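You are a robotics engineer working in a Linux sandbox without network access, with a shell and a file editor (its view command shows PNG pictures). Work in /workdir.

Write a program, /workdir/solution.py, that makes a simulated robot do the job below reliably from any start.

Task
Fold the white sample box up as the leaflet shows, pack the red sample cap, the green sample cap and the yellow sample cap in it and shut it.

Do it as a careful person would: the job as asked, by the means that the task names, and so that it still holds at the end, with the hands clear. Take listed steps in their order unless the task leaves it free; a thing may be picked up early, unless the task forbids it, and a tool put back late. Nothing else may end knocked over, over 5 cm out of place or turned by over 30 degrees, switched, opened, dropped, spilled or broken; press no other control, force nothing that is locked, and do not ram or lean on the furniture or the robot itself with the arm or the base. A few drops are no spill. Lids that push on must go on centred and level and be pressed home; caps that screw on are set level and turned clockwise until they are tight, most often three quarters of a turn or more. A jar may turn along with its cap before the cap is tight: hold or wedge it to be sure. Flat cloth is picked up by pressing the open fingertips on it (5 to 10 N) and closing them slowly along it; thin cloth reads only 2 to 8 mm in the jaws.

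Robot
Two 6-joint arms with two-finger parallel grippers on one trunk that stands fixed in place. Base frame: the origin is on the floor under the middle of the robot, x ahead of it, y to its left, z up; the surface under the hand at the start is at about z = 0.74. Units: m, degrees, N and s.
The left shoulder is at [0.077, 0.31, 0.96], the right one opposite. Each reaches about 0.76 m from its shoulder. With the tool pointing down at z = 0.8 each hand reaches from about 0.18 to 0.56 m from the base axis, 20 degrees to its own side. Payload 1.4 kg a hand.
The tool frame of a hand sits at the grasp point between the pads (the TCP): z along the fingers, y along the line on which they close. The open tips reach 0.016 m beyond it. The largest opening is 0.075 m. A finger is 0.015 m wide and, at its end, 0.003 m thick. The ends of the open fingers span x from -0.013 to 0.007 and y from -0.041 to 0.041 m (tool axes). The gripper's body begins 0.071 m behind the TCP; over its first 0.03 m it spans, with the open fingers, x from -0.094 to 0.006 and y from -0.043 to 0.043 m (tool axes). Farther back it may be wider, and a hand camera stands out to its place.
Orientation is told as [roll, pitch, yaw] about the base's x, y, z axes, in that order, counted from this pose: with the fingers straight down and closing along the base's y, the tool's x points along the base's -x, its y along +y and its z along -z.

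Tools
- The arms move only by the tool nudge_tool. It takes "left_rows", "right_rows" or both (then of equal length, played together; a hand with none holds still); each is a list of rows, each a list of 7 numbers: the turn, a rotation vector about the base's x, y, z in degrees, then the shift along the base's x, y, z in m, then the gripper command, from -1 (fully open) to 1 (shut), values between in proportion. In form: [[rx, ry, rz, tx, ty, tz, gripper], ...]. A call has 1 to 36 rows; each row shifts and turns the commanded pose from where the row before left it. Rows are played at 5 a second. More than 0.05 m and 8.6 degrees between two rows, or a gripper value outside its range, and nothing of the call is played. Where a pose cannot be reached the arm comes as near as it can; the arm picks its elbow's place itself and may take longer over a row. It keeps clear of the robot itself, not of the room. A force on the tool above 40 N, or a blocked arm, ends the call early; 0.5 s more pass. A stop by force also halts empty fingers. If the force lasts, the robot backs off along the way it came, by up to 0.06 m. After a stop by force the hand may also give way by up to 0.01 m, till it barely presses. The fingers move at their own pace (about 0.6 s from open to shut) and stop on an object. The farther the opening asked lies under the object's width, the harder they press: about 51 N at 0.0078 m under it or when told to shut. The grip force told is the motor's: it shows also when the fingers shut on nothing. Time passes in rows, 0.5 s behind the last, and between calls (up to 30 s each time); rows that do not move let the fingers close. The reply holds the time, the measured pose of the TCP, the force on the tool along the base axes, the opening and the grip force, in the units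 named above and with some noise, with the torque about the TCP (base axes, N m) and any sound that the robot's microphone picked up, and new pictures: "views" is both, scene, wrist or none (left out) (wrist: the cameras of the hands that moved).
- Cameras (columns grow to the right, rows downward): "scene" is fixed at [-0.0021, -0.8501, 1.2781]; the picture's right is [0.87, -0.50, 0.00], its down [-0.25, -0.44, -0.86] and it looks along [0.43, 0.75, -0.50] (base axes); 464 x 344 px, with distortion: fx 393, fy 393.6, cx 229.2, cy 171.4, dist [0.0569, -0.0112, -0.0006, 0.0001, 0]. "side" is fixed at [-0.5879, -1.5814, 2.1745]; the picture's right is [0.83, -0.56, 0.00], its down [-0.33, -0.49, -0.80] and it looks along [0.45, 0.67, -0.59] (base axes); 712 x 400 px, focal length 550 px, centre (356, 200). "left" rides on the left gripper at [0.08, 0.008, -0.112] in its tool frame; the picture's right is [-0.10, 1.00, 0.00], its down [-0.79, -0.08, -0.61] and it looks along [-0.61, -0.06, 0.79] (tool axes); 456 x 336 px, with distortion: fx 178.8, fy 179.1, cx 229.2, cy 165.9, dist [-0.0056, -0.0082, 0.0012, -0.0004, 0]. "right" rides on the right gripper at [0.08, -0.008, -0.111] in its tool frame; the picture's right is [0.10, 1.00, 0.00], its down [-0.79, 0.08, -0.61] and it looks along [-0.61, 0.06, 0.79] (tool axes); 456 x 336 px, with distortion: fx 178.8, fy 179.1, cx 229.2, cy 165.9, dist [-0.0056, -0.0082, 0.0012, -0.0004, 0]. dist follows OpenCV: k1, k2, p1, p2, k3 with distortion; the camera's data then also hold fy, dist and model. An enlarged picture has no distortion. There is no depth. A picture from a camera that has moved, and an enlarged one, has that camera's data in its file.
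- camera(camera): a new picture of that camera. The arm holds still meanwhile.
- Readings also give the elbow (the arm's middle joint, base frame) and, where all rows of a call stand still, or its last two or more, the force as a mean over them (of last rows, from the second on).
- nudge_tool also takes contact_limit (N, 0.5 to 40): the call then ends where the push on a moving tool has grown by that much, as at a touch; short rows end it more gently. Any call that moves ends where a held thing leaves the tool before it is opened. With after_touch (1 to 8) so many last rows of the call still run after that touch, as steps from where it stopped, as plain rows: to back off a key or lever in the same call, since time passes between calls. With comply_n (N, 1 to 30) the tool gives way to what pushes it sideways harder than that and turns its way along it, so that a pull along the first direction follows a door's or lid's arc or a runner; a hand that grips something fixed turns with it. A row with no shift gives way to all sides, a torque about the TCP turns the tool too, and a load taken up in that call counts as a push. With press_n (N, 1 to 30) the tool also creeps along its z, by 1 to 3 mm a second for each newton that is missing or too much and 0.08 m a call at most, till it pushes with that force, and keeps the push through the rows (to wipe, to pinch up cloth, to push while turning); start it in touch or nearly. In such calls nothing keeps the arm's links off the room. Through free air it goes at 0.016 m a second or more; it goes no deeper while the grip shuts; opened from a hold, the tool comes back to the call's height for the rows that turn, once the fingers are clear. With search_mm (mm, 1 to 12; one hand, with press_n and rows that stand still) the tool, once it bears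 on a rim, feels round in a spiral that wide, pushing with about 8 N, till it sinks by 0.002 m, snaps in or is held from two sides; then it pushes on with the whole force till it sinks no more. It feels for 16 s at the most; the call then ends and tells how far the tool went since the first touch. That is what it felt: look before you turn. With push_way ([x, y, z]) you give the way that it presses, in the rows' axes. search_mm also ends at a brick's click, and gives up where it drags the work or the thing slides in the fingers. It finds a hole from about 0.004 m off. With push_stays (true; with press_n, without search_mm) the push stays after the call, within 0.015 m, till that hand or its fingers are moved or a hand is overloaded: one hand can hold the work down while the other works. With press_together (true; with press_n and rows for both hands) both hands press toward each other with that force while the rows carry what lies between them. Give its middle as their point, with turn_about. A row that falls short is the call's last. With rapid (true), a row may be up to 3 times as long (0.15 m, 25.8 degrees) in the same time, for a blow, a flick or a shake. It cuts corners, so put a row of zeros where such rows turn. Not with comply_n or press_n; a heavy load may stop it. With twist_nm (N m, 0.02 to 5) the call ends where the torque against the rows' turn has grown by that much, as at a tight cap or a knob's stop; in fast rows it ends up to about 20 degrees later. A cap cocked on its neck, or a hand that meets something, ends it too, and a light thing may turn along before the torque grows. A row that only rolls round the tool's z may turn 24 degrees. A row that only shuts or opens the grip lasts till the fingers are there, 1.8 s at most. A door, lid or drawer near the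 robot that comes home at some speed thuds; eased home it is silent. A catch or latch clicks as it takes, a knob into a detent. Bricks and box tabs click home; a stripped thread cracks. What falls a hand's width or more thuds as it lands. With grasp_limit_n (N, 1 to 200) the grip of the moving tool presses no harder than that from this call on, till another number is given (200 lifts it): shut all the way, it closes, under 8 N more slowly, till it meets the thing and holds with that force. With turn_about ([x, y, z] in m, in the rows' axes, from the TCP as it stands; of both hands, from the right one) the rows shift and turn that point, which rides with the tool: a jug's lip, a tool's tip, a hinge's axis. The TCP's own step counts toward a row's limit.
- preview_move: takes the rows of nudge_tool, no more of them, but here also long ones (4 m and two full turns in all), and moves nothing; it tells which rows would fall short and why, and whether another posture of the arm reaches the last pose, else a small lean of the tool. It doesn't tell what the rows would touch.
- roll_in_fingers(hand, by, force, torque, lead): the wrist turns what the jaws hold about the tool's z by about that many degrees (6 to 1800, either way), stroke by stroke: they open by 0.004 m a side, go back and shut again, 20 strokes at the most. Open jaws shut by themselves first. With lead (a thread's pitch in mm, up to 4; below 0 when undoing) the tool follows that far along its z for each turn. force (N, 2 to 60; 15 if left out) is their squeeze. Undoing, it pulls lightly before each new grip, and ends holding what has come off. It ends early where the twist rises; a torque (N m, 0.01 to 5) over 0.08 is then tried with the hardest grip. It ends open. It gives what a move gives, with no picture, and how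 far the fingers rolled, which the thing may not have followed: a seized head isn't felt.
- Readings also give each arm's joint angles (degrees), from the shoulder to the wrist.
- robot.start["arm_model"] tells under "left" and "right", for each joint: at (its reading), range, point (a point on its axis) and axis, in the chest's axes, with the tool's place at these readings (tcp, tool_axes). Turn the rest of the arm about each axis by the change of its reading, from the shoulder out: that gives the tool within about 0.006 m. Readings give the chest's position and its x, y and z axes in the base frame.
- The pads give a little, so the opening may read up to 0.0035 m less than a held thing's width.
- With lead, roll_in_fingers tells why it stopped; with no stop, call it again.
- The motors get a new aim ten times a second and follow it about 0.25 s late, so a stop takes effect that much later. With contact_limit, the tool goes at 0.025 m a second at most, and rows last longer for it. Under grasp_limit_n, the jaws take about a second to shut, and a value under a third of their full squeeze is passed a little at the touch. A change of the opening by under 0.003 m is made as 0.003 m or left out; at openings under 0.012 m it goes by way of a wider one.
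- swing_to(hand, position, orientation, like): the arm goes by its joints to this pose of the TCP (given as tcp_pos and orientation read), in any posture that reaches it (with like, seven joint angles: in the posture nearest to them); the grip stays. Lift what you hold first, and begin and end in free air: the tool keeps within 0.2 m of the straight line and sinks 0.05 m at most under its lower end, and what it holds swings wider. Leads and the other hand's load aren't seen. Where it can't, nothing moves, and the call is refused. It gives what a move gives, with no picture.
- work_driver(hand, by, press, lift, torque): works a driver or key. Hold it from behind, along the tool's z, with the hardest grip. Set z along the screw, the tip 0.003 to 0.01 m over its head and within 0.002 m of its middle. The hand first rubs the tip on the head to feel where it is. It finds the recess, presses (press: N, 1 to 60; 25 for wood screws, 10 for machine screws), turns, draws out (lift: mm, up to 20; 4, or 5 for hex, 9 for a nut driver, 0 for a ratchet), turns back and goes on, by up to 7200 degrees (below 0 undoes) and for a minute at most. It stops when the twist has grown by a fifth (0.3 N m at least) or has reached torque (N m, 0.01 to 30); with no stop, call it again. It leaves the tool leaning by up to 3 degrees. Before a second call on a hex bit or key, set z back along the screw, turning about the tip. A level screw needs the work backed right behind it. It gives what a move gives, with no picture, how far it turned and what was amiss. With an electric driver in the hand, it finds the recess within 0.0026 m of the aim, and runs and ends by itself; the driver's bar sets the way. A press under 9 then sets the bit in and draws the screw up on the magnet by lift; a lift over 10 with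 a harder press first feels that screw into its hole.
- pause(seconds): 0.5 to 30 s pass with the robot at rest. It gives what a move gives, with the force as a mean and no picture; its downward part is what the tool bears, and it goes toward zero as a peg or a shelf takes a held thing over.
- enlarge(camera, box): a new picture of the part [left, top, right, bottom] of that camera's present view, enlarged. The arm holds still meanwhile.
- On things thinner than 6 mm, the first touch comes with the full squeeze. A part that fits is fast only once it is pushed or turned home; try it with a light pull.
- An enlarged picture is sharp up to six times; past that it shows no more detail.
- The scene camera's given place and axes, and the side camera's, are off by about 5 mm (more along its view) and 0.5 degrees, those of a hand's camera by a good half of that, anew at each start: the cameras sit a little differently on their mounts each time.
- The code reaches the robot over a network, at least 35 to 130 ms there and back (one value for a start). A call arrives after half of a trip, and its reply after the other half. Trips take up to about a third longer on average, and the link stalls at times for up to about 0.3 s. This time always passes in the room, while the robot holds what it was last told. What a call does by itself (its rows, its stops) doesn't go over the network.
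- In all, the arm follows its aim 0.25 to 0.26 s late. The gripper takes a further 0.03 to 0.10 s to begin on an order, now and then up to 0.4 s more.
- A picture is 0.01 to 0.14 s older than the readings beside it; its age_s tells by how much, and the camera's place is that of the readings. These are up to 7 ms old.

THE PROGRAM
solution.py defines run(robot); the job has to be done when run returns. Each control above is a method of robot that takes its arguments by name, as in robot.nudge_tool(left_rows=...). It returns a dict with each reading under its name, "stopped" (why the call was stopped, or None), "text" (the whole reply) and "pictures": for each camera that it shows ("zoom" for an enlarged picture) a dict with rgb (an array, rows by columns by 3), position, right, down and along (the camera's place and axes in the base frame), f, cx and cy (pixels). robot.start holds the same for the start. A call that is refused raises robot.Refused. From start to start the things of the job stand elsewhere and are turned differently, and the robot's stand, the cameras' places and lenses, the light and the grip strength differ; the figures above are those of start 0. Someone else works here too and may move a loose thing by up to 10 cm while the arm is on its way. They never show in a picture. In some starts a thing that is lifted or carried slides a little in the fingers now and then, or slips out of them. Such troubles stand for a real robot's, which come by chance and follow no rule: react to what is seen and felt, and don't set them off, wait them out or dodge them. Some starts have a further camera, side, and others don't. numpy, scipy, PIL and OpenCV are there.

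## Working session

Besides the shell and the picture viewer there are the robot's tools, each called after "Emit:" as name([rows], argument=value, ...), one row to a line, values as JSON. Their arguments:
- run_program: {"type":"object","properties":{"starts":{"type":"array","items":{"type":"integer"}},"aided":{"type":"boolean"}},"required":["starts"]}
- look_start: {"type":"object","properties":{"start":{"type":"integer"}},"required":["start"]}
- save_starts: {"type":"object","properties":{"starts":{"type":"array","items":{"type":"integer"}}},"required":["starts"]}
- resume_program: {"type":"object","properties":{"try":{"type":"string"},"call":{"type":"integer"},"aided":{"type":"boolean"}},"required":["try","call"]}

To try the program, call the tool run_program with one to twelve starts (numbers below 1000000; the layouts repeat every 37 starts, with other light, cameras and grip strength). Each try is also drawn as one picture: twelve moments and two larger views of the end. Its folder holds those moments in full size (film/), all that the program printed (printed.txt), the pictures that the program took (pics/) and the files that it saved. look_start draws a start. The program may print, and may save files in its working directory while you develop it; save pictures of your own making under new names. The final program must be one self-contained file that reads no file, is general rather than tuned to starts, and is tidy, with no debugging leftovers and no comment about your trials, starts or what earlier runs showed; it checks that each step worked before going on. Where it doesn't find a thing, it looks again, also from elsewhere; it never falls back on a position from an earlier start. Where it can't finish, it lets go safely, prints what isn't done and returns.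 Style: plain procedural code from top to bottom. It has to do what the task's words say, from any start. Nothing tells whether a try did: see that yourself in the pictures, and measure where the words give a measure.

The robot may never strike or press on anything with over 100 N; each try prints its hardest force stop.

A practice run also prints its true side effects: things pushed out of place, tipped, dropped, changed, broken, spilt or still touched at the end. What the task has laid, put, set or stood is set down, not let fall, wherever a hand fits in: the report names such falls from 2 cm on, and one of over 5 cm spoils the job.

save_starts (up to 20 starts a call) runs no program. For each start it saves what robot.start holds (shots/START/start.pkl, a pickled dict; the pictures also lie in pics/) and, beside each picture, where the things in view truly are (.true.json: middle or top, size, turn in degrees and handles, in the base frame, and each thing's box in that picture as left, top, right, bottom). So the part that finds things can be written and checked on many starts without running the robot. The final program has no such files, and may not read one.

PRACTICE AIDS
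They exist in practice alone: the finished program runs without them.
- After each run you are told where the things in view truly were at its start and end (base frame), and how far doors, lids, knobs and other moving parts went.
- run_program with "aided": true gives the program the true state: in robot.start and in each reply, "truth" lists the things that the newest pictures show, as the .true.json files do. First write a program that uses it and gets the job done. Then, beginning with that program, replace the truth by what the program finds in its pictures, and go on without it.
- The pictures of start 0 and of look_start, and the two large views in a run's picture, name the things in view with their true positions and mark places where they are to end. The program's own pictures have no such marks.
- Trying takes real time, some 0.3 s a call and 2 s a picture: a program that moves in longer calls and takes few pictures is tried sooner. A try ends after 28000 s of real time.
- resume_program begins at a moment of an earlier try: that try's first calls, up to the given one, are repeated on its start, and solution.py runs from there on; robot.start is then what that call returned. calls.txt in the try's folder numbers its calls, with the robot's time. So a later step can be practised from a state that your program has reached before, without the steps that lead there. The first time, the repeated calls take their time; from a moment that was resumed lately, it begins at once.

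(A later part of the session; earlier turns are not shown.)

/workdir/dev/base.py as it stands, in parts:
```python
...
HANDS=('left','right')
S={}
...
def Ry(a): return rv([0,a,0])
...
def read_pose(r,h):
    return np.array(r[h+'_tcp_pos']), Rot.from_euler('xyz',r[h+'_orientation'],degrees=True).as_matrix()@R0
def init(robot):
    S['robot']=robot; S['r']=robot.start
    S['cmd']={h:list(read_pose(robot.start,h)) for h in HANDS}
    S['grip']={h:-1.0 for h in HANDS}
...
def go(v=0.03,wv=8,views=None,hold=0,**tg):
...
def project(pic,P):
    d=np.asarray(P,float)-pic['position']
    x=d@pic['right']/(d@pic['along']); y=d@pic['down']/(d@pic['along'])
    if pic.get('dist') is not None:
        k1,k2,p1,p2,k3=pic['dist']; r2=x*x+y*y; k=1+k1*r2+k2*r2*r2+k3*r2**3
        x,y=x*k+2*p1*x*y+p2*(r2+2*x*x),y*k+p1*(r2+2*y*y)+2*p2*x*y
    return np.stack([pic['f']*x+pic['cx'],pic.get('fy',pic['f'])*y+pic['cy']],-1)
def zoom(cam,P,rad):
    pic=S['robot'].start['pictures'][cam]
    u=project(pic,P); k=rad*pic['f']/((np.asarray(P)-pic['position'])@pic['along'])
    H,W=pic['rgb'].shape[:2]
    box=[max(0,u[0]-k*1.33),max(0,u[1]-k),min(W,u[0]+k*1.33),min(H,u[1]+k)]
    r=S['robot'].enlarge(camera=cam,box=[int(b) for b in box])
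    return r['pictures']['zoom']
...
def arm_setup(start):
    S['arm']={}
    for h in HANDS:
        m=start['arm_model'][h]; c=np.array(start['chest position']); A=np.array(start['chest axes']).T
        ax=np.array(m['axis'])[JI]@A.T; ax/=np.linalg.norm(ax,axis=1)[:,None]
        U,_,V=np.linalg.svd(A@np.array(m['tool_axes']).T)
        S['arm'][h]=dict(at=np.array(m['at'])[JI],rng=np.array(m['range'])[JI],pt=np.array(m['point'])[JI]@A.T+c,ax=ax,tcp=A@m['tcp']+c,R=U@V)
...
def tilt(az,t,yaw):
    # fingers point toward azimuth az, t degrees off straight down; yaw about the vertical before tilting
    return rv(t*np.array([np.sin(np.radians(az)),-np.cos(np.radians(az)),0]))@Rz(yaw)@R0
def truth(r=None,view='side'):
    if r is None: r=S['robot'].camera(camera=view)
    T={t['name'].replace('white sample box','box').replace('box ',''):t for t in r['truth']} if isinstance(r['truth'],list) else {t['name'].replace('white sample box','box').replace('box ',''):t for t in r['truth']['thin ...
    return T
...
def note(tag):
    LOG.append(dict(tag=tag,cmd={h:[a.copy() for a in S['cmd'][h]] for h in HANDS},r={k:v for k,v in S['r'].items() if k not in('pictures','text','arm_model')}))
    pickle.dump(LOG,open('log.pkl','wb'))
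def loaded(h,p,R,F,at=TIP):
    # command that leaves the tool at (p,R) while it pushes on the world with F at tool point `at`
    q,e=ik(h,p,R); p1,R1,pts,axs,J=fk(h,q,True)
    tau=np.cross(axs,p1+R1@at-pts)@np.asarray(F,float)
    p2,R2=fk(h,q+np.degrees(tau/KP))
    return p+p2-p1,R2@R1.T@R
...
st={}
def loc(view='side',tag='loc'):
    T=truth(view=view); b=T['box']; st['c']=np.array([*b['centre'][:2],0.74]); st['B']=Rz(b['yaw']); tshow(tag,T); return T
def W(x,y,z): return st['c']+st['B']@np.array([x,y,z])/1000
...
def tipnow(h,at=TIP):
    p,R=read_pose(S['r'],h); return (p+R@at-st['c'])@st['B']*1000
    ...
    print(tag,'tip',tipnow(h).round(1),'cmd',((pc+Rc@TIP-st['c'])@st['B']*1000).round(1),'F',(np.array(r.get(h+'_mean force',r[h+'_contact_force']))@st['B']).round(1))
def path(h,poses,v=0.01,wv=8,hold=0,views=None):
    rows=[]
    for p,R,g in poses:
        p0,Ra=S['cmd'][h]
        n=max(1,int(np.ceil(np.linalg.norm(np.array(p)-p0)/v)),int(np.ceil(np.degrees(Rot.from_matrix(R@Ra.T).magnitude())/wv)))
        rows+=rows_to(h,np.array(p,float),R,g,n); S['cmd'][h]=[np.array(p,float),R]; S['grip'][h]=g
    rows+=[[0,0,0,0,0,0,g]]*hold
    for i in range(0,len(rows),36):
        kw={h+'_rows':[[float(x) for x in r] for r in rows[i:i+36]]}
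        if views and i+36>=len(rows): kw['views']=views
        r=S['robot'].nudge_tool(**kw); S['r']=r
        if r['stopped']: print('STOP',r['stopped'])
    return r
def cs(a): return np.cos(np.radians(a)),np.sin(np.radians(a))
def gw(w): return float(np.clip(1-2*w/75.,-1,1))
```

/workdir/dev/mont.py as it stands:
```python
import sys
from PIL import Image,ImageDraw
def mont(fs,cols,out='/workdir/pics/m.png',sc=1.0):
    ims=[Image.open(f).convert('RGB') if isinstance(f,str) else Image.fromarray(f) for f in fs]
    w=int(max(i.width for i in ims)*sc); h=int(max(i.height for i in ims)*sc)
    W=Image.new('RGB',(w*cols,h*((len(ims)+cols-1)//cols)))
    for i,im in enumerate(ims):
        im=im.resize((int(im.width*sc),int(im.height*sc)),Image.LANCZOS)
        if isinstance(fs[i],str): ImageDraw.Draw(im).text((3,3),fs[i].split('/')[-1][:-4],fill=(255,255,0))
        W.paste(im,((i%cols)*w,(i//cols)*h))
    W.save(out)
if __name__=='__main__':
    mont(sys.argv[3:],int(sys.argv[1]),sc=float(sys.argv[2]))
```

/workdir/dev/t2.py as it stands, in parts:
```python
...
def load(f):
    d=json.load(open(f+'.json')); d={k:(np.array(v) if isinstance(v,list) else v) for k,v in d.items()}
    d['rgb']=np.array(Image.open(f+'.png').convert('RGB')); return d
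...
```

View /workdir/pics/leaf.png

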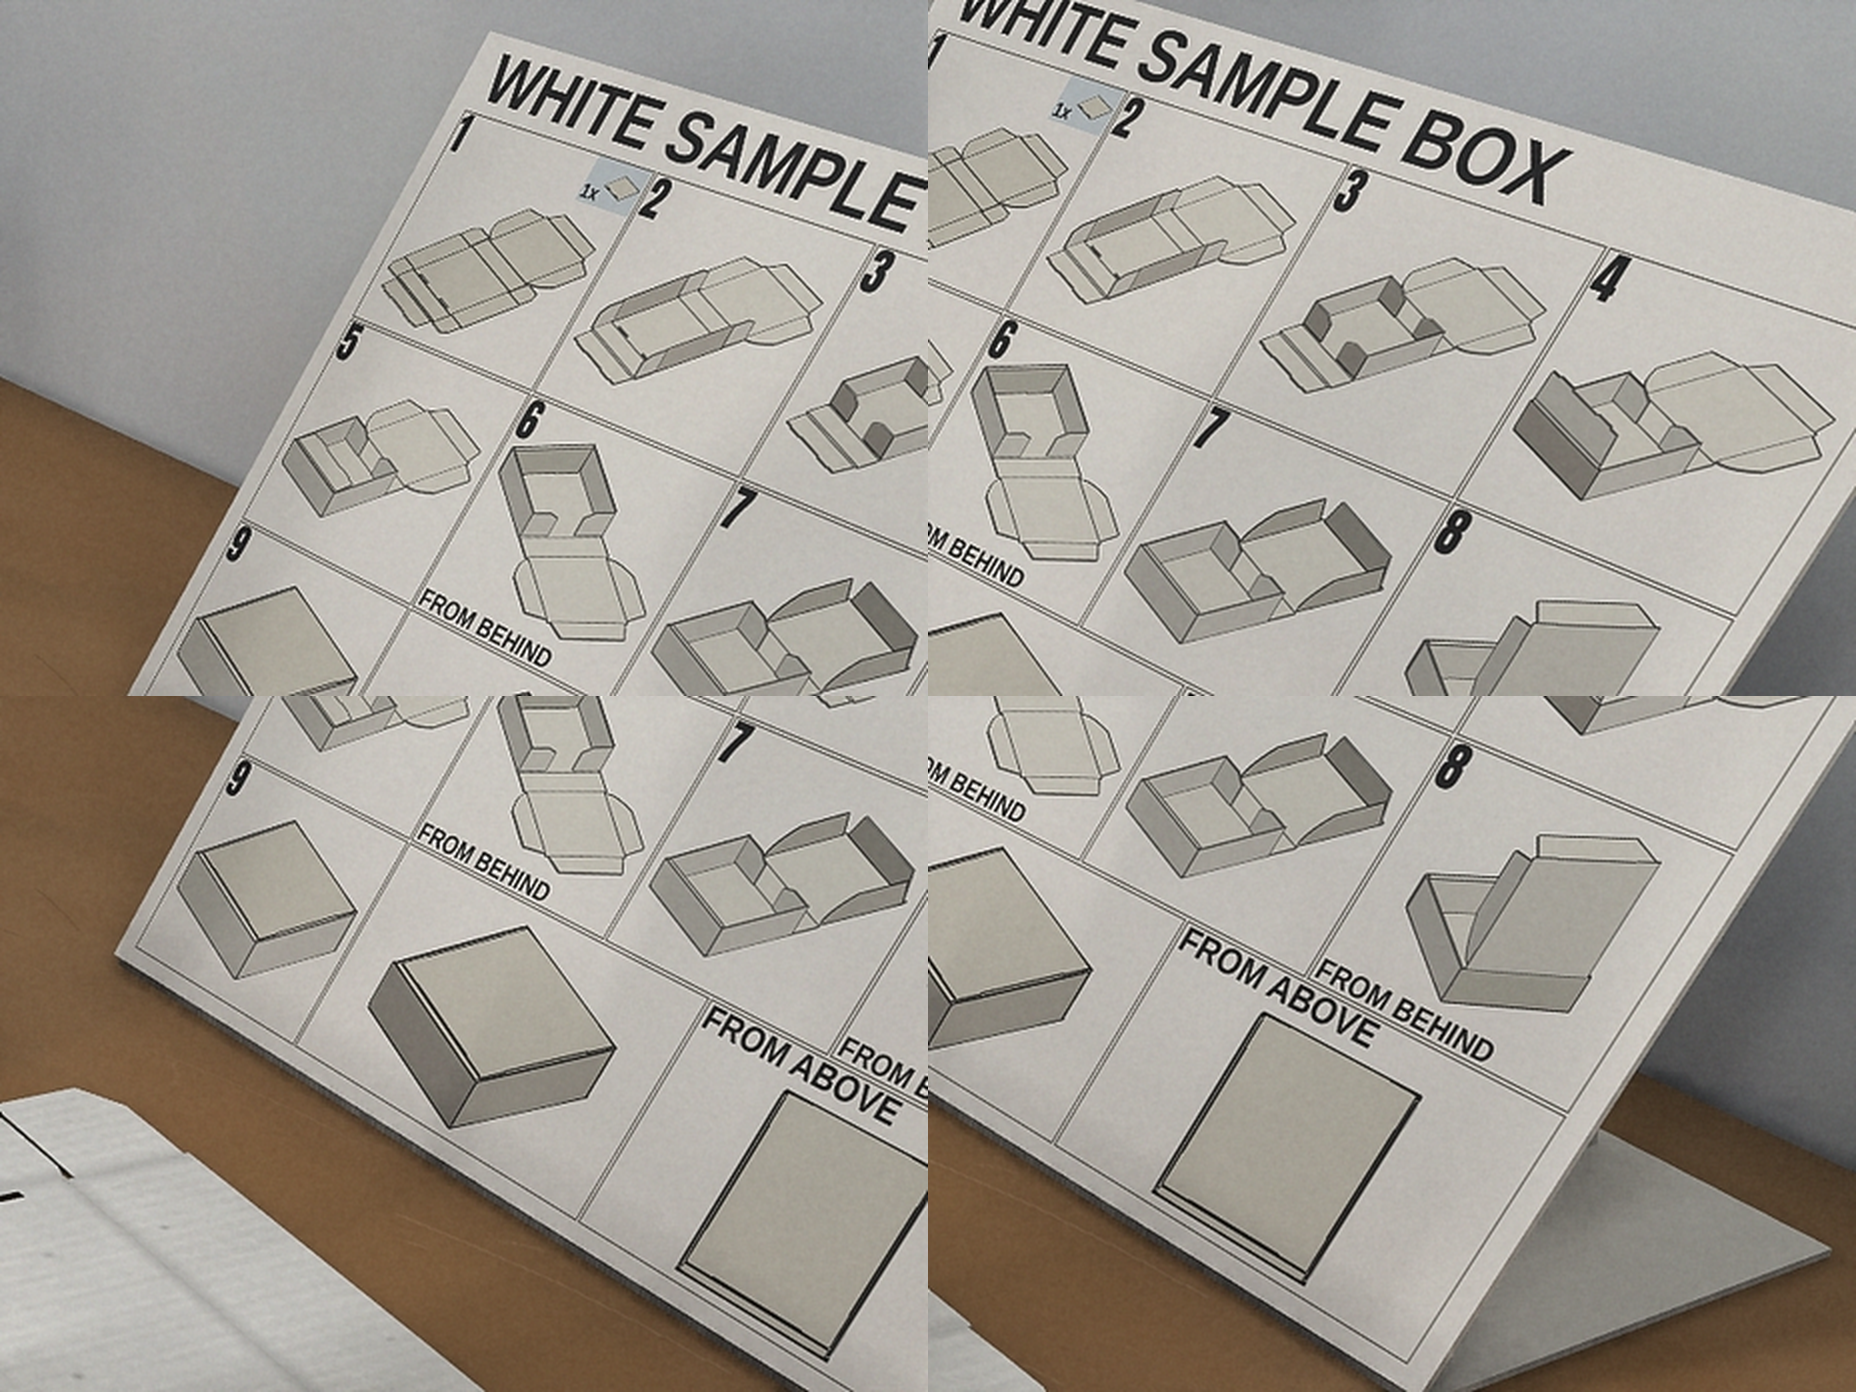

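```bash
cd /workdir; python3 dev/mont.py 2 1 runs/013_start2/pics/016_zoom.png runs/013_start2/pics/022_zoom.png runs/014_start2/pics/013_zoom.png runs/014_start2/pics/017_zoom.png
```

```text
(no output)
```

View /workdir/pics/m.png

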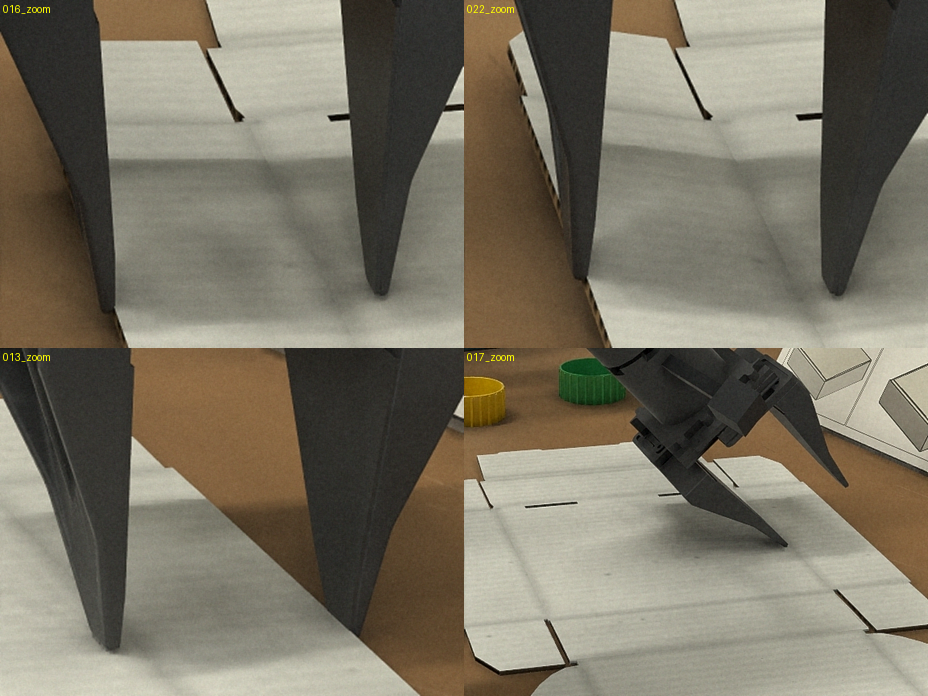

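```bash
cd /workdir; python3 - <<'E'
s=open('dev/base.py').read()
s=s.replace("def path(h,poses,v=0.01,wv=8,hold=0,views=None):","def path(h,poses,v=0.01,wv=8,hold=0,views=None,**extra):")
s=s.replace("""        if views and i+36>=len(rows): kw['views']=views
        r=S['robot'].nudge_tool(**kw); S['r']=r""","""        if views and i+36>=len(rows): kw['views']=views
        r=S['robot'].nudge_tool(**kw,**extra); S['r']=r""")
open('dev/base.py','w').write(s)
E
cat > dev/e7.py <<'E'
def run(robot):
    init(robot); arm_setup(robot.start); loc()
    B=st['B']; Y=20; sg=1
    def pin(xin,z,ang,w,F,wc=None):
        R=B@Ry(-ang*sg)@B.T@tilt(0,0,82)
        s=np.sign(R[:,1]@B[:,0])*sg
        at=np.array([0,-s*w/2000,0.016])
        p,Rc=loaded('right',W(xin*sg,Y,z)-R@at,R,B@np.array(F,float),at)
        st['at']=at
        return p,Rc,gw(w if wc is None else wc)
    def sq(tag):
        r=S['r']; note(tag); w=r['right_gripper_width']; a=st['at'].copy(); a[1]=np.sign(a[1])*w/2; b=a*[1,-1,1]
        T=truth()
        print(tag,'in',tipnow('right',a).round(1),'out',tipnow('right',b).round(1),'F',(np.array(r['right_mean force'])@B).round(1),'T',(np.array(r['right_ft_torque'])@B).round(2),'w',w,r['right_grasp_force'],'rs',T['right side']['now'],T['box']['centre'][:2],T['box']['tilt'])
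    go(right=pin(74,80,0,70,(0,0,0))); go(right=pin(74,15,0,70,(0,0,0)))
    Fz=(0,0,-18)
    path('right',[pin(74,3,-3,70,(0,0,0)),pin(74,3,-3,70,Fz)],v=0.006,hold=3); sq('down')
    path('right',[pin(74,3,-3,64,Fz,0)],hold=8,grasp_limit_n=9); sq('close')
    for a in (3,10,20,30,40,50,60):
        w=S['r']['right_gripper_width']*1000
        path('right',[pin(max(74,min(84,138-w)),3,a,w-1,Fz,0)],wv=4,hold=3); sq('lift%d'%a)
        if S['r']['right_gripper_width']<0.02: break
    zoom('scene',W(110*sg,Y,15),0.05)
    path('right',[pin(80,3,a,75,(0,0,-8))],hold=6); sq('rel')
    robot.pause(seconds=10); sq('rel10')
E
cat dev/base.py dev/e7.py > solution.py
```

```text
(no output)
```

Emit:
run_program(starts=[2], aided=true)

```text
start 2: the program ran to its end; ended at 32 s after 20 calls; force stops 0; side effects: sample carton is still touched; picture: runs/015_start2/film.png
truly, at the start (base frame, m): white sample box middle [0.409, -0.18, 0.741], turned 172.0 degrees; red sample cap middle [0.278, 0.177, 0.753], turned 145.0 degrees; white sample box inside top [0.409, -0.182, 0.743], turned 172.0 degrees; green sample cap middle [0.496, 0.147, 0.753], turned 28.0 degrees; yellow sample cap middle [0.381, 0.129, 0.753], turned 1.0 degrees; white sample box right side middle [0.298, -0.164, 0.741], turned to 0.0 degrees (shut 90.0, open 0.0); white sample box right front ear middle [0.315, -0.048, 0.741], turned to -0.0 degrees (shut 90.0, open 0.0); white sample box front wall middle [0.426, -0.064, 0.741], turned to -0.0 degrees (shut 90.0, open 0.0); white sample box right back ear middle [0.282, -0.28, 0.741], turned to 0.0 degrees (shut 90.0, open 0.0); purple paste jar middle [0.235, 0.345, 0.759], turned -90.0 degrees; white sample box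 inner wall middle [0.434, -0.007, 0.741], turned to 0.0 degrees (shut 90.0, open 0.0); white sample box wall top middle [0.43, -0.035, 0.741], turned to -0.0 degrees (shut 90.0, open 0.0); white sample box back wall middle [0.393, -0.296, 0.741], turned to -0.0 degrees (shut 90.0, open 0.0); white sample box left side middle [0.52, -0.196, 0.741], turned to 0.0 degrees (shut 90.0, open 0.0); teal box middle [0.42, 0.43, 0.767], turned -90.0 degrees; white sample box left front ear middle [0.537, -0.08, 0.741], turned to -0.0 degrees (shut 90.0, open 0.0)
truly, at the end (base frame, m): white sample box middle [0.406, -0.178, 0.741], turned 172.0 degrees; red sample cap middle [0.278, 0.177, 0.753], turned 145.0 degrees; white sample box inside top [0.406, -0.179, 0.743], turned 172.0 degrees; green sample cap middle [0.496, 0.147, 0.753], turned 28.0 degrees; yellow sample cap middle [0.381, 0.129, 0.753], turned 1.0 degrees; white sample box right side middle [0.295, -0.162, 0.744], turned to 6.5 degrees (shut 90.0, open 0.0); white sample box right back ear middle [0.279, -0.278, 0.744], turned to 0.0 degrees (shut 90.0, open 0.0); white sample box right front ear middle [0.312, -0.046, 0.744], turned to 0.0 degrees (shut 90.0, open 0.0); white sample box back wall middle [0.39, -0.294, 0.741], turned to 0.0 degrees (shut 90.0, open 0.0); white sample box front wall middle [0.423, -0.061, 0.742], turned to 0.0 degrees (shut 90.0, open 0.0); white sample box wall top middle [0.427, -0.033, 0.742], turned to -0.0 degrees (shut 90.0, open 0.0); white sample box right lid wing middle [0.273, -0.394, 0.742], turned to 0.0 degrees (shut 90.0, open 0.0); white sample box left side middle [0.517, -0.193, 0.742], turned to 0.0 degrees (shut 90.0, open 0.0); white sample box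 inner wall middle [0.431, -0.005, 0.742], turned to -0.0 degrees (shut 90.0, open 0.0); white sample box lid middle [0.374, -0.405, 0.742], turned to -0.0 degrees (shut 90.0, open 0.0); white sample box left back ear middle [0.501, -0.309, 0.742], turned to 0.0 degrees (shut 90.0, open 0.0)
truly, parts that move: white sample box right side turns from 90 (shut) to 0 (open) degrees: 0 at the start, 0 to 14.9 on the way, 6.5 at the end; white sample box right front ear turns from 90 (shut) to 0 (open) degrees: -0 at the start, -0 to -0 on the way, 0 at the end; white sample box front wall turns from 90 (shut) to 0 (open) degrees: -0 at the start, -0 to -0 on the way, 0 at the end; white sample box right back ear turns from 90 (shut) to 0 (open) degrees: 0 at the start, 0 to 0 on the way, 0 at the end; white sample box inner wall turns from 90 (shut) to 0 (open) degrees: 0 at the start, 0 to 0 on the way, -0 at the end; white sample box wall top turns from 90 (shut) to 0 (open) degrees: -0 at the start, -0 to -0 on the way, -0 at the end; white sample box back wall turns from 90 (shut) to 0 (open) degrees: -0 at the start, -0 to -0 on the way, 0 at the end; white sample box left side turns from 90 (shut) to 0 (open) degrees: 0 at the start, 0 to 0 on the way, 0 at the end
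loc box [0.409, -0.18, 0.741] 172.0 0 {}
down in [76.6 19.2  3.7] out [146.4  19.1   1. ] F [-0.8  0.5 19.2] T [ 0.03  0.35 -0.03] w 0.0698 0.1 rs 0.0 [0.409, -0.18] 0
close in [77.2 19.8  3.3] out [139.5  19.7   0.8] F [ 0.2  0.3 18. ] T [-0.    0.58 -0.03] w 0.0623 13.8 rs 0.0 [0.408, -0.18] 0
lift3 in [76.7 20.4  3.6] out [138.5  20.3   6.6] F [ 1.2 -0.3 17.5] T [0.04 0.68 0.01] w 0.0619 11.9 rs 6.4 [0.408, -0.18] 0
lift10 in [76.1 20.3  3.7] out [136.8  20.2  13.9] F [ 1.8 -0.1 17.9] T [-0.    0.74  0.04] w 0.0616 9.4 rs 14.9 [0.408, -0.18] 0
lift20 in [79.3 18.2  3.9] out [122.9  18.6  18.8] F [ 0.3  0.5 17.5] T [ 0.05  0.36 -0.02] w 0.0461 0.1 rs 6.5 [0.409, -0.179] 0
lift30 in [82.4 17.3  4.4] out [92.4 17.6  9.4] F [-1.1  0.4 16.7] T [ 0.1   0.02 -0.01] w 0.0112 0.2 rs 6.5 [0.407, -0.178] 0
rel in [83.7 17.5  5.2] out [147.3  17.3  43.4] F [-0.6 -0.6  9.3] T [-0.02  0.25  0.04] w 0.0742 0.1 rs 6.5 [0.406, -0.178] 0
rel10 in [83.7 17.5  5.2] out [147.3  17.3  43.4] F [-0.6 -0.6  9.3] T [-0.02  0.25  0.04] w 0.0742 0.1 rs 6.5 [0.406, -0.178] 0
```

```bash
cd /workdir; cat > dev/e7.py <<'E'
def run(robot):
    init(robot); arm_setup(robot.start); loc()
    B=st['B']; Y=20; sg=1
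    def pin(xin,z,ang,w,F,wc=None):
        R=B@Ry(-ang*sg)@B.T@tilt(0,0,82)
        s=np.sign(R[:,1]@B[:,0])*sg
        at=np.array([0,-s*w/2000,0.016])
        p,Rc=loaded('right',W(xin*sg,Y,z)-R@at,R,B@np.array(F,float),at)
        st['at']=at
        return p,Rc,gw(w if wc is None else wc)
    def sq(tag):
        r=S['r']; note(tag); w=r['right_gripper_width']; a=st['at'].copy(); a[1]=np.sign(a[1])*w/2; b=a*[1,-1,1]
        T=truth()
        print(tag,'in',tipnow('right',a).round(1),'out',tipnow('right',b).round(1),'F',(np.array(r['right_mean force'])@B).round(1),'T',(np.array(r['right_ft_torque'])@B).round(2),'w',w,r['right_grasp_force'],'rs',T['right side']['now'],T['box']['centre'][:2],T['box']['tilt'])
    go(right=pin(74,80,0,70,(0,0,0))); go(right=pin(74,15,0,70,(0,0,0)))
    Fz=(0,0,-24)
    path('right',[pin(74,3,-3,70,(0,0,0)),pin(74,3,-3,70,Fz)],v=0.006,hold=3); sq('down')
    path('right',[pin(74,3,-3,64,Fz,0)],hold=8,grasp_limit_n=16); sq('close')
    for a in (4,10,14,18,22,26,32,38,46,54,62):
        w=S['r']['right_gripper_width']*1000
        path('right',[pin(max(74,min(84,136-w)),3,a,w,Fz,0)],wv=3,hold=3); sq('lift%d'%a)
        if S['r']['right_grasp_force']<2: break
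    zoom('scene',W(110*sg,Y,15),0.05)
    path('right',[pin(80,3,a,75,(0,0,-8))],hold=6); sq('rel')
E
cat dev/base.py dev/e7.py > solution.py
```

```text
(no output)
```

Emit:
run_program(starts=[2], aided=true)

```text
start 2: the program crashed; ended at 29 s after 27 calls; force stops 1, the hardest at 40 N; side effects: none; picture: runs/016_start2/film.png
truly, at the start (base frame, m): white sample box middle [0.409, -0.18, 0.741], turned 172.0 degrees; red sample cap middle [0.278, 0.177, 0.753], turned 145.0 degrees; white sample box inside top [0.409, -0.182, 0.743], turned 172.0 degrees; green sample cap middle [0.496, 0.147, 0.753], turned 28.0 degrees; yellow sample cap middle [0.381, 0.129, 0.753], turned 1.0 degrees; white sample box right side middle [0.298, -0.164, 0.741], turned to 0.0 degrees (shut 90.0, open 0.0); white sample box right front ear middle [0.315, -0.048, 0.741], turned to -0.0 degrees (shut 90.0, open 0.0); white sample box front wall middle [0.426, -0.064, 0.741], turned to -0.0 degrees (shut 90.0, open 0.0); white sample box right back ear middle [0.282, -0.28, 0.741], turned to 0.0 degrees (shut 90.0, open 0.0); purple paste jar middle [0.235, 0.345, 0.759], turned -90.0 degrees; white sample box inner wall middle [0.434, -0.007, 0.741], turned to 0.0 degrees (shut 90.0, open 0.0); white sample box wall top middle [0.43, -0.035, 0.741], turned to -0.0 degrees (shut 90.0, open 0.0); white sample box back wall middle [0.393, -0.296, 0.741], turned to -0.0 degrees (shut 90.0, open 0.0); white sample box left side middle [0.52, -0.196, 0.741], turned to 0.0 degrees (shut 90.0, open 0.0); teal box middle [0.42, 0.43, 0.767], turned -90.0 degrees; white sample box left front ear middle [0.537, -0.08, 0.741], turned to -0.0 degrees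 (shut 90.0, open 0.0)
truly, at the end (base frame, m): white sample box middle [0.409, -0.18, 0.741], turned 172.0 degrees; red sample cap middle [0.278, 0.177, 0.753], turned 145.0 degrees; white sample box inside top [0.409, -0.181, 0.743], turned 172.0 degrees; green sample cap middle [0.496, 0.147, 0.753], turned 28.0 degrees; yellow sample cap middle [0.381, 0.129, 0.753], turned 1.0 degrees; white sample box right side middle [0.3, -0.164, 0.751], turned to 22.4 degrees (shut 90.0, open 0.0); white sample box right back ear middle [0.283, -0.28, 0.751], turned to 0.0 degrees (shut 90.0, open 0.0); white sample box back wall middle [0.392, -0.296, 0.742], turned to 0.1 degrees (shut 90.0, open 0.0); white sample box right front ear middle [0.316, -0.048, 0.751], turned to 0.0 degrees (shut 90.0, open 0.0); white sample box front wall middle [0.425, -0.064, 0.742], turned to 0.1 degrees (shut 90.0, open 0.0); white sample box wall top middle [0.43, -0.035, 0.742], turned to -0.0 degrees (shut 90.0, open 0.0); white sample box left side middle [0.52, -0.195, 0.742], turned to 0.0 degrees (shut 90.0, open 0.0); white sample box right lid wing middle [0.275, -0.396, 0.742], turned to 0.0 degrees (shut 90.0, open 0.0); white sample box inner wall middle [0.434, -0.007, 0.742], turned to -0.0 degrees (shut 90.0, open 0.0); white sample box left back ear middle [0.503, -0.311, 0.742], turned to 0.0 degrees (shut 90.0, open 0.0); white sample box lid middle [0.377, -0.407, 0.742], turned to -0.1 degrees (shut 90.0, open 0.0)
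truly, parts that move: white sample box right side turns from 90 (shut) to 0 (open) degrees: 0 at the start, 0 to 48.6 on the way, 22.4 at the end; white sample box right front ear turns from 90 (shut) to 0 (open) degrees: -0 at the start, -0 to -0 on the way, 0 at the end; white sample box front wall turns from 90 (shut) to 0 (open) degrees: -0 at the start, -0 to 0.1 on the way, 0.1 at the end; white sample box right back ear turns from 90 (shut) to 0 (open) degrees: 0 at the start, 0 to 0 on the way, 0 at the end; white sample box inner wall turns from 90 (shut) to 0 (open) degrees: 0 at the start, 0 to 0 on the way, -0 at the end; white sample box wall top turns from 90 (shut) to 0 (open) degrees: -0 at the start, -0 to -0 on the way, -0 at the end; white sample box back wall turns from 90 (shut) to 0 (open) degrees: -0 at the start, -0 to 0.1 on the way, 0.1 at the end; white sample box left side turns from 90 (shut) to 0 (open) degrees: 0 at the start, 0 to 0 on the way, 0 at the end
 {}
down in [78.1 20.7  2.7] out [147.9  20.6   0.5] F [ 0.6  0.5 25.3] T [ 0.01  0.94 -0.01] w 0.0698 0.4 rs 0.0 [0.409, -0.18] 0
close in [77.6 20.5  2.7] out [140.2  20.2   0.2] F [ 0.5  0.3 24.4] T [0.   0.79 0.  ] w 0.0626 15.9 rs 0.0 [0.409, -0.18] 0
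lift4 in [76.5 20.4  3.2] out [138.7  20.2   7.5] F [ 1.9 -0.7 25.2] T [0.04 0.95 0.02] w 0.0623 13.5 rs 7.8 [0.409, -0.18] 0
lift10 in [76.  20.2  3.3] out [136.6  20.1  14. ] F [ 1.9 -0.3 24.5] T [0.   0.91 0.06] w 0.0616 11.2 rs 15.5 [0.409, -0.18] 0
lift14 in [75.8 20.2  3.3] out [135.2  20.   17.8] F [ 1.9  0.1 24.7] T [0.04 0.84 0.06] w 0.0612 15.9 rs 20.2 [0.409, -0.18] 0
lift18 in [75.9 20.   3.6] out [133.5  19.8  22.1] F [ 1.6  0.1 24.3] T [0.02 0.73 0.06] w 0.0605 12.3 rs 25.1 [0.409, -0.18] 0
lift22 in [77.  20.3  3.3] out [131.5  20.1  25.1] F [ 1.4  0.1 24. ] T [0.   0.7  0.07] w 0.0587 10.0 rs 29.4 [0.409, -0.18] 0
lift26 in [82.5 20.2  3.8] out [130.3  20.   27.5] F [ 1.  -0.4 23.6] T [ 0.02  0.58 -0.02] w 0.0533 9.5 rs 31.8 [0.409, -0.18] 0
lift32 in [88.8 20.3  4.8] out [127.8  20.1  29.4] F [ 1.9  0.3 23.2] T [-0.01  0.52  0.08] w 0.0461 12.2 rs 34.7 [0.409, -0.18] 0
lift38 in [87.7 20.5  4.6] out [123.8  20.4  33.3] F [ 2.6 -0.4 24.3] T [0.03 0.47 0.07] w 0.0461 11.4 rs 40.8 [0.409, -0.18] 0
lift46 in [87.2 20.6  4.6] out [119.1  20.4  37.9] F [ 2.   0.3 24.2] T [-0.01  0.31  0.1 ] w 0.0461 11.9 rs 48.6 [0.409, -0.18] 0
STOP stopped in row 4 (right hand): the force on the tool passed its limit at 40 N (the readings are from after the stop); the commanded pose is now the measured one
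Traceback (most recent call last):
  File "solution.py", line 159, in run
    path('right',[pin(max(74,min(84,136-w)),3,a,w,Fz,0)],wv=3,hold=3); sq('lift%d'%a)
                                                                       ~~^^^^^^^^^^^^
  File "solution.py", line 152, in sq
    print(tag,'in',tipnow('right',a).round(1),'out',tipnow('right',b).round(1),'F',(np.array(r['right_mean force'])@B).round(1),'T',(np.array(r['right_ft_torque'])@B).round(2),'w',w,r['right_grasp_force'],'rs',T['right side']['now'],T['box']['centre'][:2],T['box']['tilt'])
                                                                                             ~^^^^^^^^^^^^^^^^^^^^
KeyError: 'right_mean force'
```

```bash
cd /workdir; cat > dev/e7.py <<'E'
def run(robot):
    init(robot); arm_setup(robot.start); loc()
    B=st['B']; Y=20; sg=1
    def pin(xin,z,ang,w,F,wc=None):
        R=B@Ry(-ang*sg)@B.T@tilt(0,0,82)
        s=np.sign(R[:,1]@B[:,0])*sg
        at=np.array([0,-s*w/2000,0.016])
        p,Rc=loaded('right',W(xin*sg,Y,z)-R@at,R,B@np.array(F,float),at)
        st['at']=at
        return p,Rc,gw(w if wc is None else wc)
    def sq(tag):
        r=S['r']; note(tag); w=r['right_gripper_width']; a=st['at'].copy(); a[1]=np.sign(a[1])*w/2; b=a*[1,-1,1]
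        T=truth()
        print(tag,'in',tipnow('right',a).round(1)[::2],'out',tipnow('right',b).round(1)[::2],'F',(np.array(r['right_contact_force'])@B).round(0),'w',w,r['right_grasp_force'],'rs',T['right side']['now'],T['box']['centre'][:2],T['box']['tilt'])
        return T['right side']['now']
    go(right=pin(70,80,0,75,(0,0,0))); go(right=pin(70,15,0,75,(0,0,0)))
    Fz=(0,0,-24)
    path('right',[pin(70,3,-2,75,(0,0,0)),pin(70,3,-2,75,Fz)],v=0.006,hold=3)
    path('right',[pin(70,3,-2,68,Fz,0)],hold=8,grasp_limit_n=16); sq('close')
    path('right',[pin(70,3,a,68-a*0.12,Fz,0) for a in range(2,31,4)],wv=4.1,hold=3); sq('lift')
    path('right',[pin(70,3,30,75,(0,0,-8))],hold=4); th=sq('rel')
    for t,d in ((22,24),(30,24),(40,24),(50,24)):
        t0=max(0,th-50); x=86.4-d
        path('right',[pin(x+10,70,t0,75,(0,0,0)),pin(x+2,10,t0,75,(0,0,0)),pin(x,3,t0,75,(0,0,0)),pin(x,3,t0,75,Fz)],v=0.015,hold=1)
        def wid(th,t): return min(75,(52*cs(th)[0]+d)*cs(t)[0]+52*cs(th)[1]*cs(t)[1])
        path('right',[pin(x,3,t0,wid(th,t0),Fz,0)],hold=6); sq('close')
        for a in np.linspace(t0,t,4)[1:]:
            w=S['r']['right_gripper_width']*1000
            path('right',[pin(x,3,a,w-3,Fz,0)],wv=4,hold=3); sq('roll%d'%a)
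        w=S['r']['right_gripper_width']*1000
        path('right',[pin(x,3,t,w,(0,0,-8))],hold=0)
        path('right',[pin(x,3,t,ww,(0,0,-8)) for ww in np.linspace(w,75,5)],hold=3); th=sq('rel')
        loc()
E
cat dev/base.py dev/e7.py > solution.py
```

```text
(no output)
```

Emit:
run_program(starts=[2], aided=true)

```text
start 2: the program ran to its end; ended at 111 s after 62 calls; force stops 1, the hardest at 40 N; side effects: none; picture: runs/017_start2/film.png
truly, at the start (base frame, m): white sample box middle [0.409, -0.18, 0.741], turned 172.0 degrees; red sample cap middle [0.278, 0.177, 0.753], turned 145.0 degrees; white sample box inside top [0.409, -0.182, 0.743], turned 172.0 degrees; green sample cap middle [0.496, 0.147, 0.753], turned 28.0 degrees; yellow sample cap middle [0.381, 0.129, 0.753], turned 1.0 degrees; white sample box right side middle [0.298, -0.164, 0.741], turned to 0.0 degrees (shut 90.0, open 0.0); white sample box right front ear middle [0.315, -0.048, 0.741], turned to -0.0 degrees (shut 90.0, open 0.0); white sample box front wall middle [0.426, -0.064, 0.741], turned to -0.0 degrees (shut 90.0, open 0.0); white sample box right back ear middle [0.282, -0.28, 0.741], turned to 0.0 degrees (shut 90.0, open 0.0); purple paste jar middle [0.235, 0.345, 0.759], turned -90.0 degrees; white sample box inner wall middle [0.434, -0.007, 0.741], turned to 0.0 degrees (shut 90.0, open 0.0); white sample box wall top middle [0.43, -0.035, 0.741], turned to -0.0 degrees (shut 90.0, open 0.0); white sample box back wall middle [0.393, -0.296, 0.741], turned to -0.0 degrees (shut 90.0, open 0.0); white sample box left side middle [0.52, -0.196, 0.741], turned to 0.0 degrees (shut 90.0, open 0.0); teal box middle [0.42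, 0.43, 0.767], turned -90.0 degrees; white sample box left front ear middle [0.537, -0.08, 0.741], turned to -0.0 degrees (shut 90.0, open 0.0)
truly, at the end (base frame, m): white sample box middle [0.419, -0.186, 0.742], turned 170.0 degrees; red sample cap middle [0.278, 0.177, 0.753], turned 145.0 degrees; white sample box inside top [0.419, -0.188, 0.743], turned 170.0 degrees; green sample cap middle [0.496, 0.147, 0.753], turned 28.0 degrees; yellow sample cap middle [0.381, 0.129, 0.753], turned 1.0 degrees; white sample box right side middle [0.309, -0.167, 0.742], turned to 0.0 degrees (shut 90.0, open 0.0); white sample box right back ear middle [0.289, -0.282, 0.742], turned to 0.1 degrees (shut 90.0, open 0.0); white sample box back wall middle [0.399, -0.302, 0.741], turned to -0.0 degrees (shut 90.0, open 0.0); white sample box right front ear middle [0.329, -0.051, 0.742], turned to 0.1 degrees (shut 90.0, open 0.0); white sample box front wall middle [0.44, -0.07, 0.742], turned to 0.1 degrees (shut 90.0, open 0.0); white sample box wall top middle [0.444, -0.042, 0.742], turned to -0.0 degrees (shut 90.0, open 0.0); white sample box right lid wing middle [0.279, -0.398, 0.742], turned to 0.0 degrees (shut 90.0, open 0.0); white sample box left side middle [0.53, -0.205, 0.742], turned to 0.0 degrees (shut 90.0, open 0.0); white sample box inner wall middle [0.449, -0.014, 0.742], turned to -0.0 degrees (shut 90.0, open 0.0); white sample box lid middle [0.38, -0.412, 0.741], turned to 0.0 degrees (shut 90.0, open 0.0); white sample box left back ear middle [0.51, -0.32, 0.742], turned to 0.0 degrees (shut 90.0, open 0.0)
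truly, parts that move: white sample box right side turns from 90 (shut) to 0 (open) degrees: 0 at the start, 0 to 0.2 on the way, 0 at the end; white sample box right front ear turns from 90 (shut) to 0 (open) degrees: -0 at the start, -0 to 0.1 on the way, 0.1 at the end; white sample box front wall turns from 90 (shut) to 0 (open) degrees: -0 at the start, -0 to 0.1 on the way, 0.1 at the end; white sample box right back ear turns from 90 (shut) to 0 (open) degrees: 0 at the start, 0 to 0.2 on the way, 0.1 at the end; white sample box inner wall turns from 90 (shut) to 0 (open) degrees: 0 at the start, 0 to 0 on the way, -0 at the end; white sample box wall top turns from 90 (shut) to 0 (open) degrees: -0 at the start, -0 to -0 on the way, -0 at the end; white sample box back wall turns from 90 (shut) to 0 (open) degrees: -0 at the start, -0 to -0 on the way, -0 at the end; white sample box left side turns from 90 (shut) to 0 (open) degrees: 0 at the start, 0 to 0 on the way, 0 at the end
loc box [0.409, -0.18, 0.741] 172.0 0 {}
close in [74.4  2.6] out [140.2   1.2] F [-1. -0. 23.] w 0.0659 15.6 rs -0.0 [0.409, -0.18] 0
lift in [75.4  4.1] out [85.7  9.1] F [-2.  1. 20.] w 0.0115 0.0 rs 0.1 [0.406, -0.178] 0
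rel in [75.8  5.3] out [139.3  44.2] F [ 1. -1.  8.] w 0.0745 0.1 rs 0.1 [0.405, -0.178] 0
close in [98.2  2.2] out [98.9  2.2] F [-3. -1. 25.] w 0.0007 7.7 rs 0.0 [0.4, -0.175] 0
roll7 in [91.5  3.1] out [91.5  3.1] F [ 3. -2. 24.] w 0.0 0.1 rs 0.0 [0.4, -0.175] 0
roll14 in [91.1  3.1] out [91.1  3.1] F [ 3. -2. 23.] w 0.0 0.1 rs 0.0 [0.4, -0.175] 0
roll22 in [90.4  2.8] out [90.4  2.8] F [ 3. -1. 22.] w 0.0 0.1 rs 0.0 [0.4, -0.175] 0
rel in [83.4  5. ] out [150.   38.4] F [ 2. -0.  9.] w 0.0745 0.1 rs 0.2 [0.407, -0.179] 0
loc box [0.407, -0.179, 0.741] 172.0 0 {}
close in [92.5  2.3] out [104.4   2.5] F [-2. -0. 24.] w 0.0119 7.2 rs 0.0 [0.403, -0.177] 0
roll10 in [93.1  3.1] out [93.1  3.1] F [ 3. -3. 24.] w 0.0 39.7 rs -0.0 [0.403, -0.177] 0
roll20 in [91.8  2.8] out [91.8  2.8] F [ 3. -3. 21.] w 0.0 39.7 rs 0.0 [0.403, -0.177] 0
roll30 in [91.1  2.4] out [91.1  2.4] F [ 4. -2. 21.] w 0.0 39.5 rs 0.0 [0.403, -0.177] 0
rel in [80.6  5. ] out [142.1  47. ] F [ 0. -1.  7.] w 0.0745 0.0 rs 0.1 [0.414, -0.184] 0
loc box [0.414, -0.184, 0.741] 171.0 0 {}
close in [68.2  2. ] out [130.5   2.4] F [-0.  1. 26.] w 0.0623 9.6 rs -0.0 [0.424, -0.187] 0
roll13 in [65.7  3.2] out [94.4  8.9] F [-2.  1. 21.] w 0.0292 0.1 rs 0.0 [0.424, -0.187] 0
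roll26 in [64.2  2.9] out [64.2  2.9] F [-0.  0. 23.] w 0.0 44.0 rs 0.0 [0.423, -0.187] 0
roll40 in [62.3  2.3] out [62.3  2.3] F [ 1. -0. 24.] w 0.0 43.4 rs 0.0 [0.423, -0.187] 0
rel in [65.   5.6] out [121.3  54.5] F [-0. -1. 10.] w 0.0745 0.0 rs 0.0 [0.423, -0.187] 0
loc box [0.423, -0.187, 0.741] 170.0 0 {}
close in [92.  2.] out [104.6   2.2] F [-3. -0. 24.] w 0.0126 5.7 rs -0.0 [0.419, -0.185] 0
STOP stopped in row 1 (right hand): the force on the tool passed its limit at 40 N (the readings are from after the stop); the commanded pose is now the measured one
roll16 in [93.4  6. ] out [93.4  6. ] F [ 0. -1.  1.] w 0.0 0.1 rs 0.0 [0.419, -0.185] 0
roll33 in [92.2  3. ] out [92.2  3. ] F [ 4. -1. 19.] w 0.0 0.1 rs 0.0 [0.419, -0.185] 0
roll50 in [93.   3.7] out [93.   3.7] F [-0. -3. 17.] w 0.0 0.1 rs -0.0 [0.419, -0.185] 0
rel in [85.8 20.9] out [148.4  61.9] F [-0. -1. -0.] w 0.0749 0.0 rs 0.0 [0.419, -0.186] 0
loc box [0.419, -0.186, 0.742] 170.0 0 {}
```

```bash
cd /workdir; head -8 runs/017_start2/calls.txt; cat >> dev/base.py <<'E'
def resume(robot,start):
    s=pickle.load(open('/workdir/shots/%d/start.pkl'%start,'rb'))
    S['robot']=robot; S['r']=robot.start; S['start']=s
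    S['cmd']={h:list(read_pose(s,h)) for h in HANDS}; S['grip']={h:-1.0 for h in HANDS}
    arm_setup(s)
def zoom(cam,P,rad):
    pic=S.get('start',S['robot'].start)['pictures'][cam]
    u=project(pic,P); k=rad*pic['f']/((np.asarray(P)-pic['position'])@pic['along'])
    H,W=pic['rgb'].shape[:2]
    box=[max(0,u[0]-k*1.33),max(0,u[1]-k),min(W,u[0]+k*1.33),min(H,u[1]+k)]
    r=S['robot'].enlarge(camera=cam,box=[int(b) for b in box])
    return r['pictures']['zoom']
E
python3 - <<'E'
s=open('/workdir/dev/e7.py').read()
a=s.index("    go(right=pin(70,80")
s=s[:a].replace("init(robot); arm_setup(robot.start); loc()","resume(robot,2); loc()")
s+='''    Fz=(0,0,-24)
    S['cmd']['right']=list(pin(70,3,-2,68,Fz,0)[:2])
    for a in (0,2,4,6,9,12):
        path('right',[pin(70,3,a,68,Fz,0)],wv=1.01,hold=2); sq('lift%d'%a)
'''
open('/workdir/dev/e8.py','w').write(s)
E
cat dev/base.py dev/e8.py > solution.py
```

```text
1 0.1 s camera
2 3.1 s nudge_tool
3 4.3 s nudge_tool
4 8.2 s nudge_tool
5 10.7 s nudge_tool
6 10.8 s camera
7 15.4 s nudge_tool
8 15.5 s camera
```

Emit:
resume_program(try="017_start2", call=5, aided=true)

```text
start 2: the program ran to its end; ended at 20 s after 13 calls; force stops 0; side effects: sample carton is still touched; picture: runs/018_start2/film.png
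truly, at the start (base frame, m): white sample box middle [0.409, -0.18, 0.741], turned 172.0 degrees; red sample cap middle [0.278, 0.177, 0.753], turned 145.0 degrees; white sample box inside top [0.409, -0.182, 0.743], turned 172.0 degrees; green sample cap middle [0.496, 0.147, 0.753], turned 28.0 degrees; yellow sample cap middle [0.381, 0.129, 0.753], turned 1.0 degrees; white sample box right side middle [0.298, -0.164, 0.741], turned to 0.0 degrees (shut 90.0, open 0.0); white sample box right front ear middle [0.315, -0.048, 0.741], turned to -0.0 degrees (shut 90.0, open 0.0); white sample box front wall middle [0.426, -0.064, 0.741], turned to -0.0 degrees (shut 90.0, open 0.0); white sample box right back ear middle [0.282, -0.28, 0.741], turned to 0.0 degrees (shut 90.0, open 0.0); purple paste jar middle [0.235, 0.345, 0.759], turned -90.0 degrees; white sample box inner wall middle [0.434, -0.007, 0.741], turned to 0.0 degrees (shut 90.0, open 0.0); white sample box wall top middle [0.43, -0.035, 0.741], turned to -0.0 degrees (shut 90.0, open 0.0); white sample box back wall middle [0.393, -0.296, 0.741], turned to -0.0 degrees (shut 90.0, open 0.0); white sample box left side middle [0.52, -0.196, 0.741], turned to 0.0 degrees (shut 90.0, open 0.0); teal box middle [0.42, 0.43, 0.767], turned -90.0 degrees; white sample box left front ear middle [0.537, -0.08, 0.741], turned to -0.0 degrees (shut 90.0, open 0.0)
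truly, at the end (base frame, m): white sample box middle [0.408, -0.179, 0.741], turned 172.0 degrees; red sample cap middle [0.278, 0.177, 0.753], turned 145.0 degrees; white sample box inside top [0.407, -0.181, 0.743], turned 172.0 degrees; green sample cap middle [0.496, 0.147, 0.753], turned 28.0 degrees; yellow sample cap middle [0.381, 0.129, 0.753], turned 1.0 degrees; white sample box right side middle [0.297, -0.163, 0.742], turned to 0.0 degrees (shut 90.0, open 0.0); white sample box right back ear middle [0.28, -0.279, 0.742], turned to 0.0 degrees (shut 90.0, open 0.0); white sample box back wall middle [0.391, -0.295, 0.742], turned to 0.0 degrees (shut 90.0, open 0.0); white sample box right front ear middle [0.313, -0.047, 0.742], turned to 0.0 degrees (shut 90.0, open 0.0); white sample box front wall middle [0.424, -0.063, 0.742], turned to 0.0 degrees (shut 90.0, open 0.0); white sample box wall top middle [0.428, -0.034, 0.742], turned to -0.0 degrees (shut 90.0, open 0.0); white sample box left side middle [0.519, -0.195, 0.742], turned to 0.0 degrees (shut 90.0, open 0.0); white sample box right lid wing middle [0.274, -0.395, 0.742], turned to 0.0 degrees (shut 90.0, open 0.0); white sample box inner wall middle [0.432, -0.006, 0.742], turned to -0.0 degrees (shut 90.0, open 0.0); white sample box left back ear middle [0.502, -0.31, 0.742], turned to 0.0 degrees (shut 90.0, open 0.0); white sample box lid middle [0.376, -0.406, 0.742], turned to -0.0 degrees (shut 90.0, open 0.0)
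truly, parts that move: white sample box right side turns from 90 (shut) to 0 (open) degrees: 0 at the start, 0 to 13.5 on the way, 0 at the end; white sample box right front ear turns from 90 (shut) to 0 (open) degrees: -0 at the start, -0 to -0 on the way, 0 at the end; white sample box front wall turns from 90 (shut) to 0 (open) degrees: -0 at the start, -0 to -0 on the way, 0 at the end; white sample box right back ear turns from 90 (shut) to 0 (open) degrees: 0 at the start, 0 to 0 on the way, 0 at the end; white sample box inner wall turns from 90 (shut) to 0 (open) degrees: 0 at the start, 0 to 0 on the way, -0 at the end; white sample box wall top turns from 90 (shut) to 0 (open) degrees: -0 at the start, -0 to -0 on the way, -0 at the end; white sample box back wall turns from 90 (shut) to 0 (open) degrees: -0 at the start, -0 to -0 on the way, 0 at the end; white sample box left side turns from 90 (shut) to 0 (open) degrees: 0 at the start, 0 to 0 on the way, 0 at the end
loc box [0.409, -0.18, 0.741] 172.0 0 {}
lift0 in [73.2  3.1] out [139.1   3.3] F [ 1. -0. 25.] w 0.0659 14.2 rs 2.0 [0.409, -0.18] 0
lift2 in [73.1  3.1] out [138.9   5.1] F [ 1. -1. 23.] w 0.0659 14.4 rs 4.2 [0.409, -0.18] 0
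lift4 in [72.9  3.1] out [138.3   7.4] F [ 2.  1. 23.] w 0.0655 13.2 rs 6.9 [0.409, -0.18] 0
lift6 in [72.8  3.1] out [137.9   9.9] F [ 1. -1. 24.] w 0.0655 12.0 rs 9.8 [0.409, -0.18] 0
lift9 in [72.5  3.2] out [137.   13.3] F [ 2. -0. 24.] w 0.0652 10.2 rs 13.5 [0.409, -0.18] 0
lift12 in [74.7  3.4] out [123.2  12.7] F [-2.  1. 20.] w 0.0493 0.0 rs 0.0 [0.408, -0.179] 0
```

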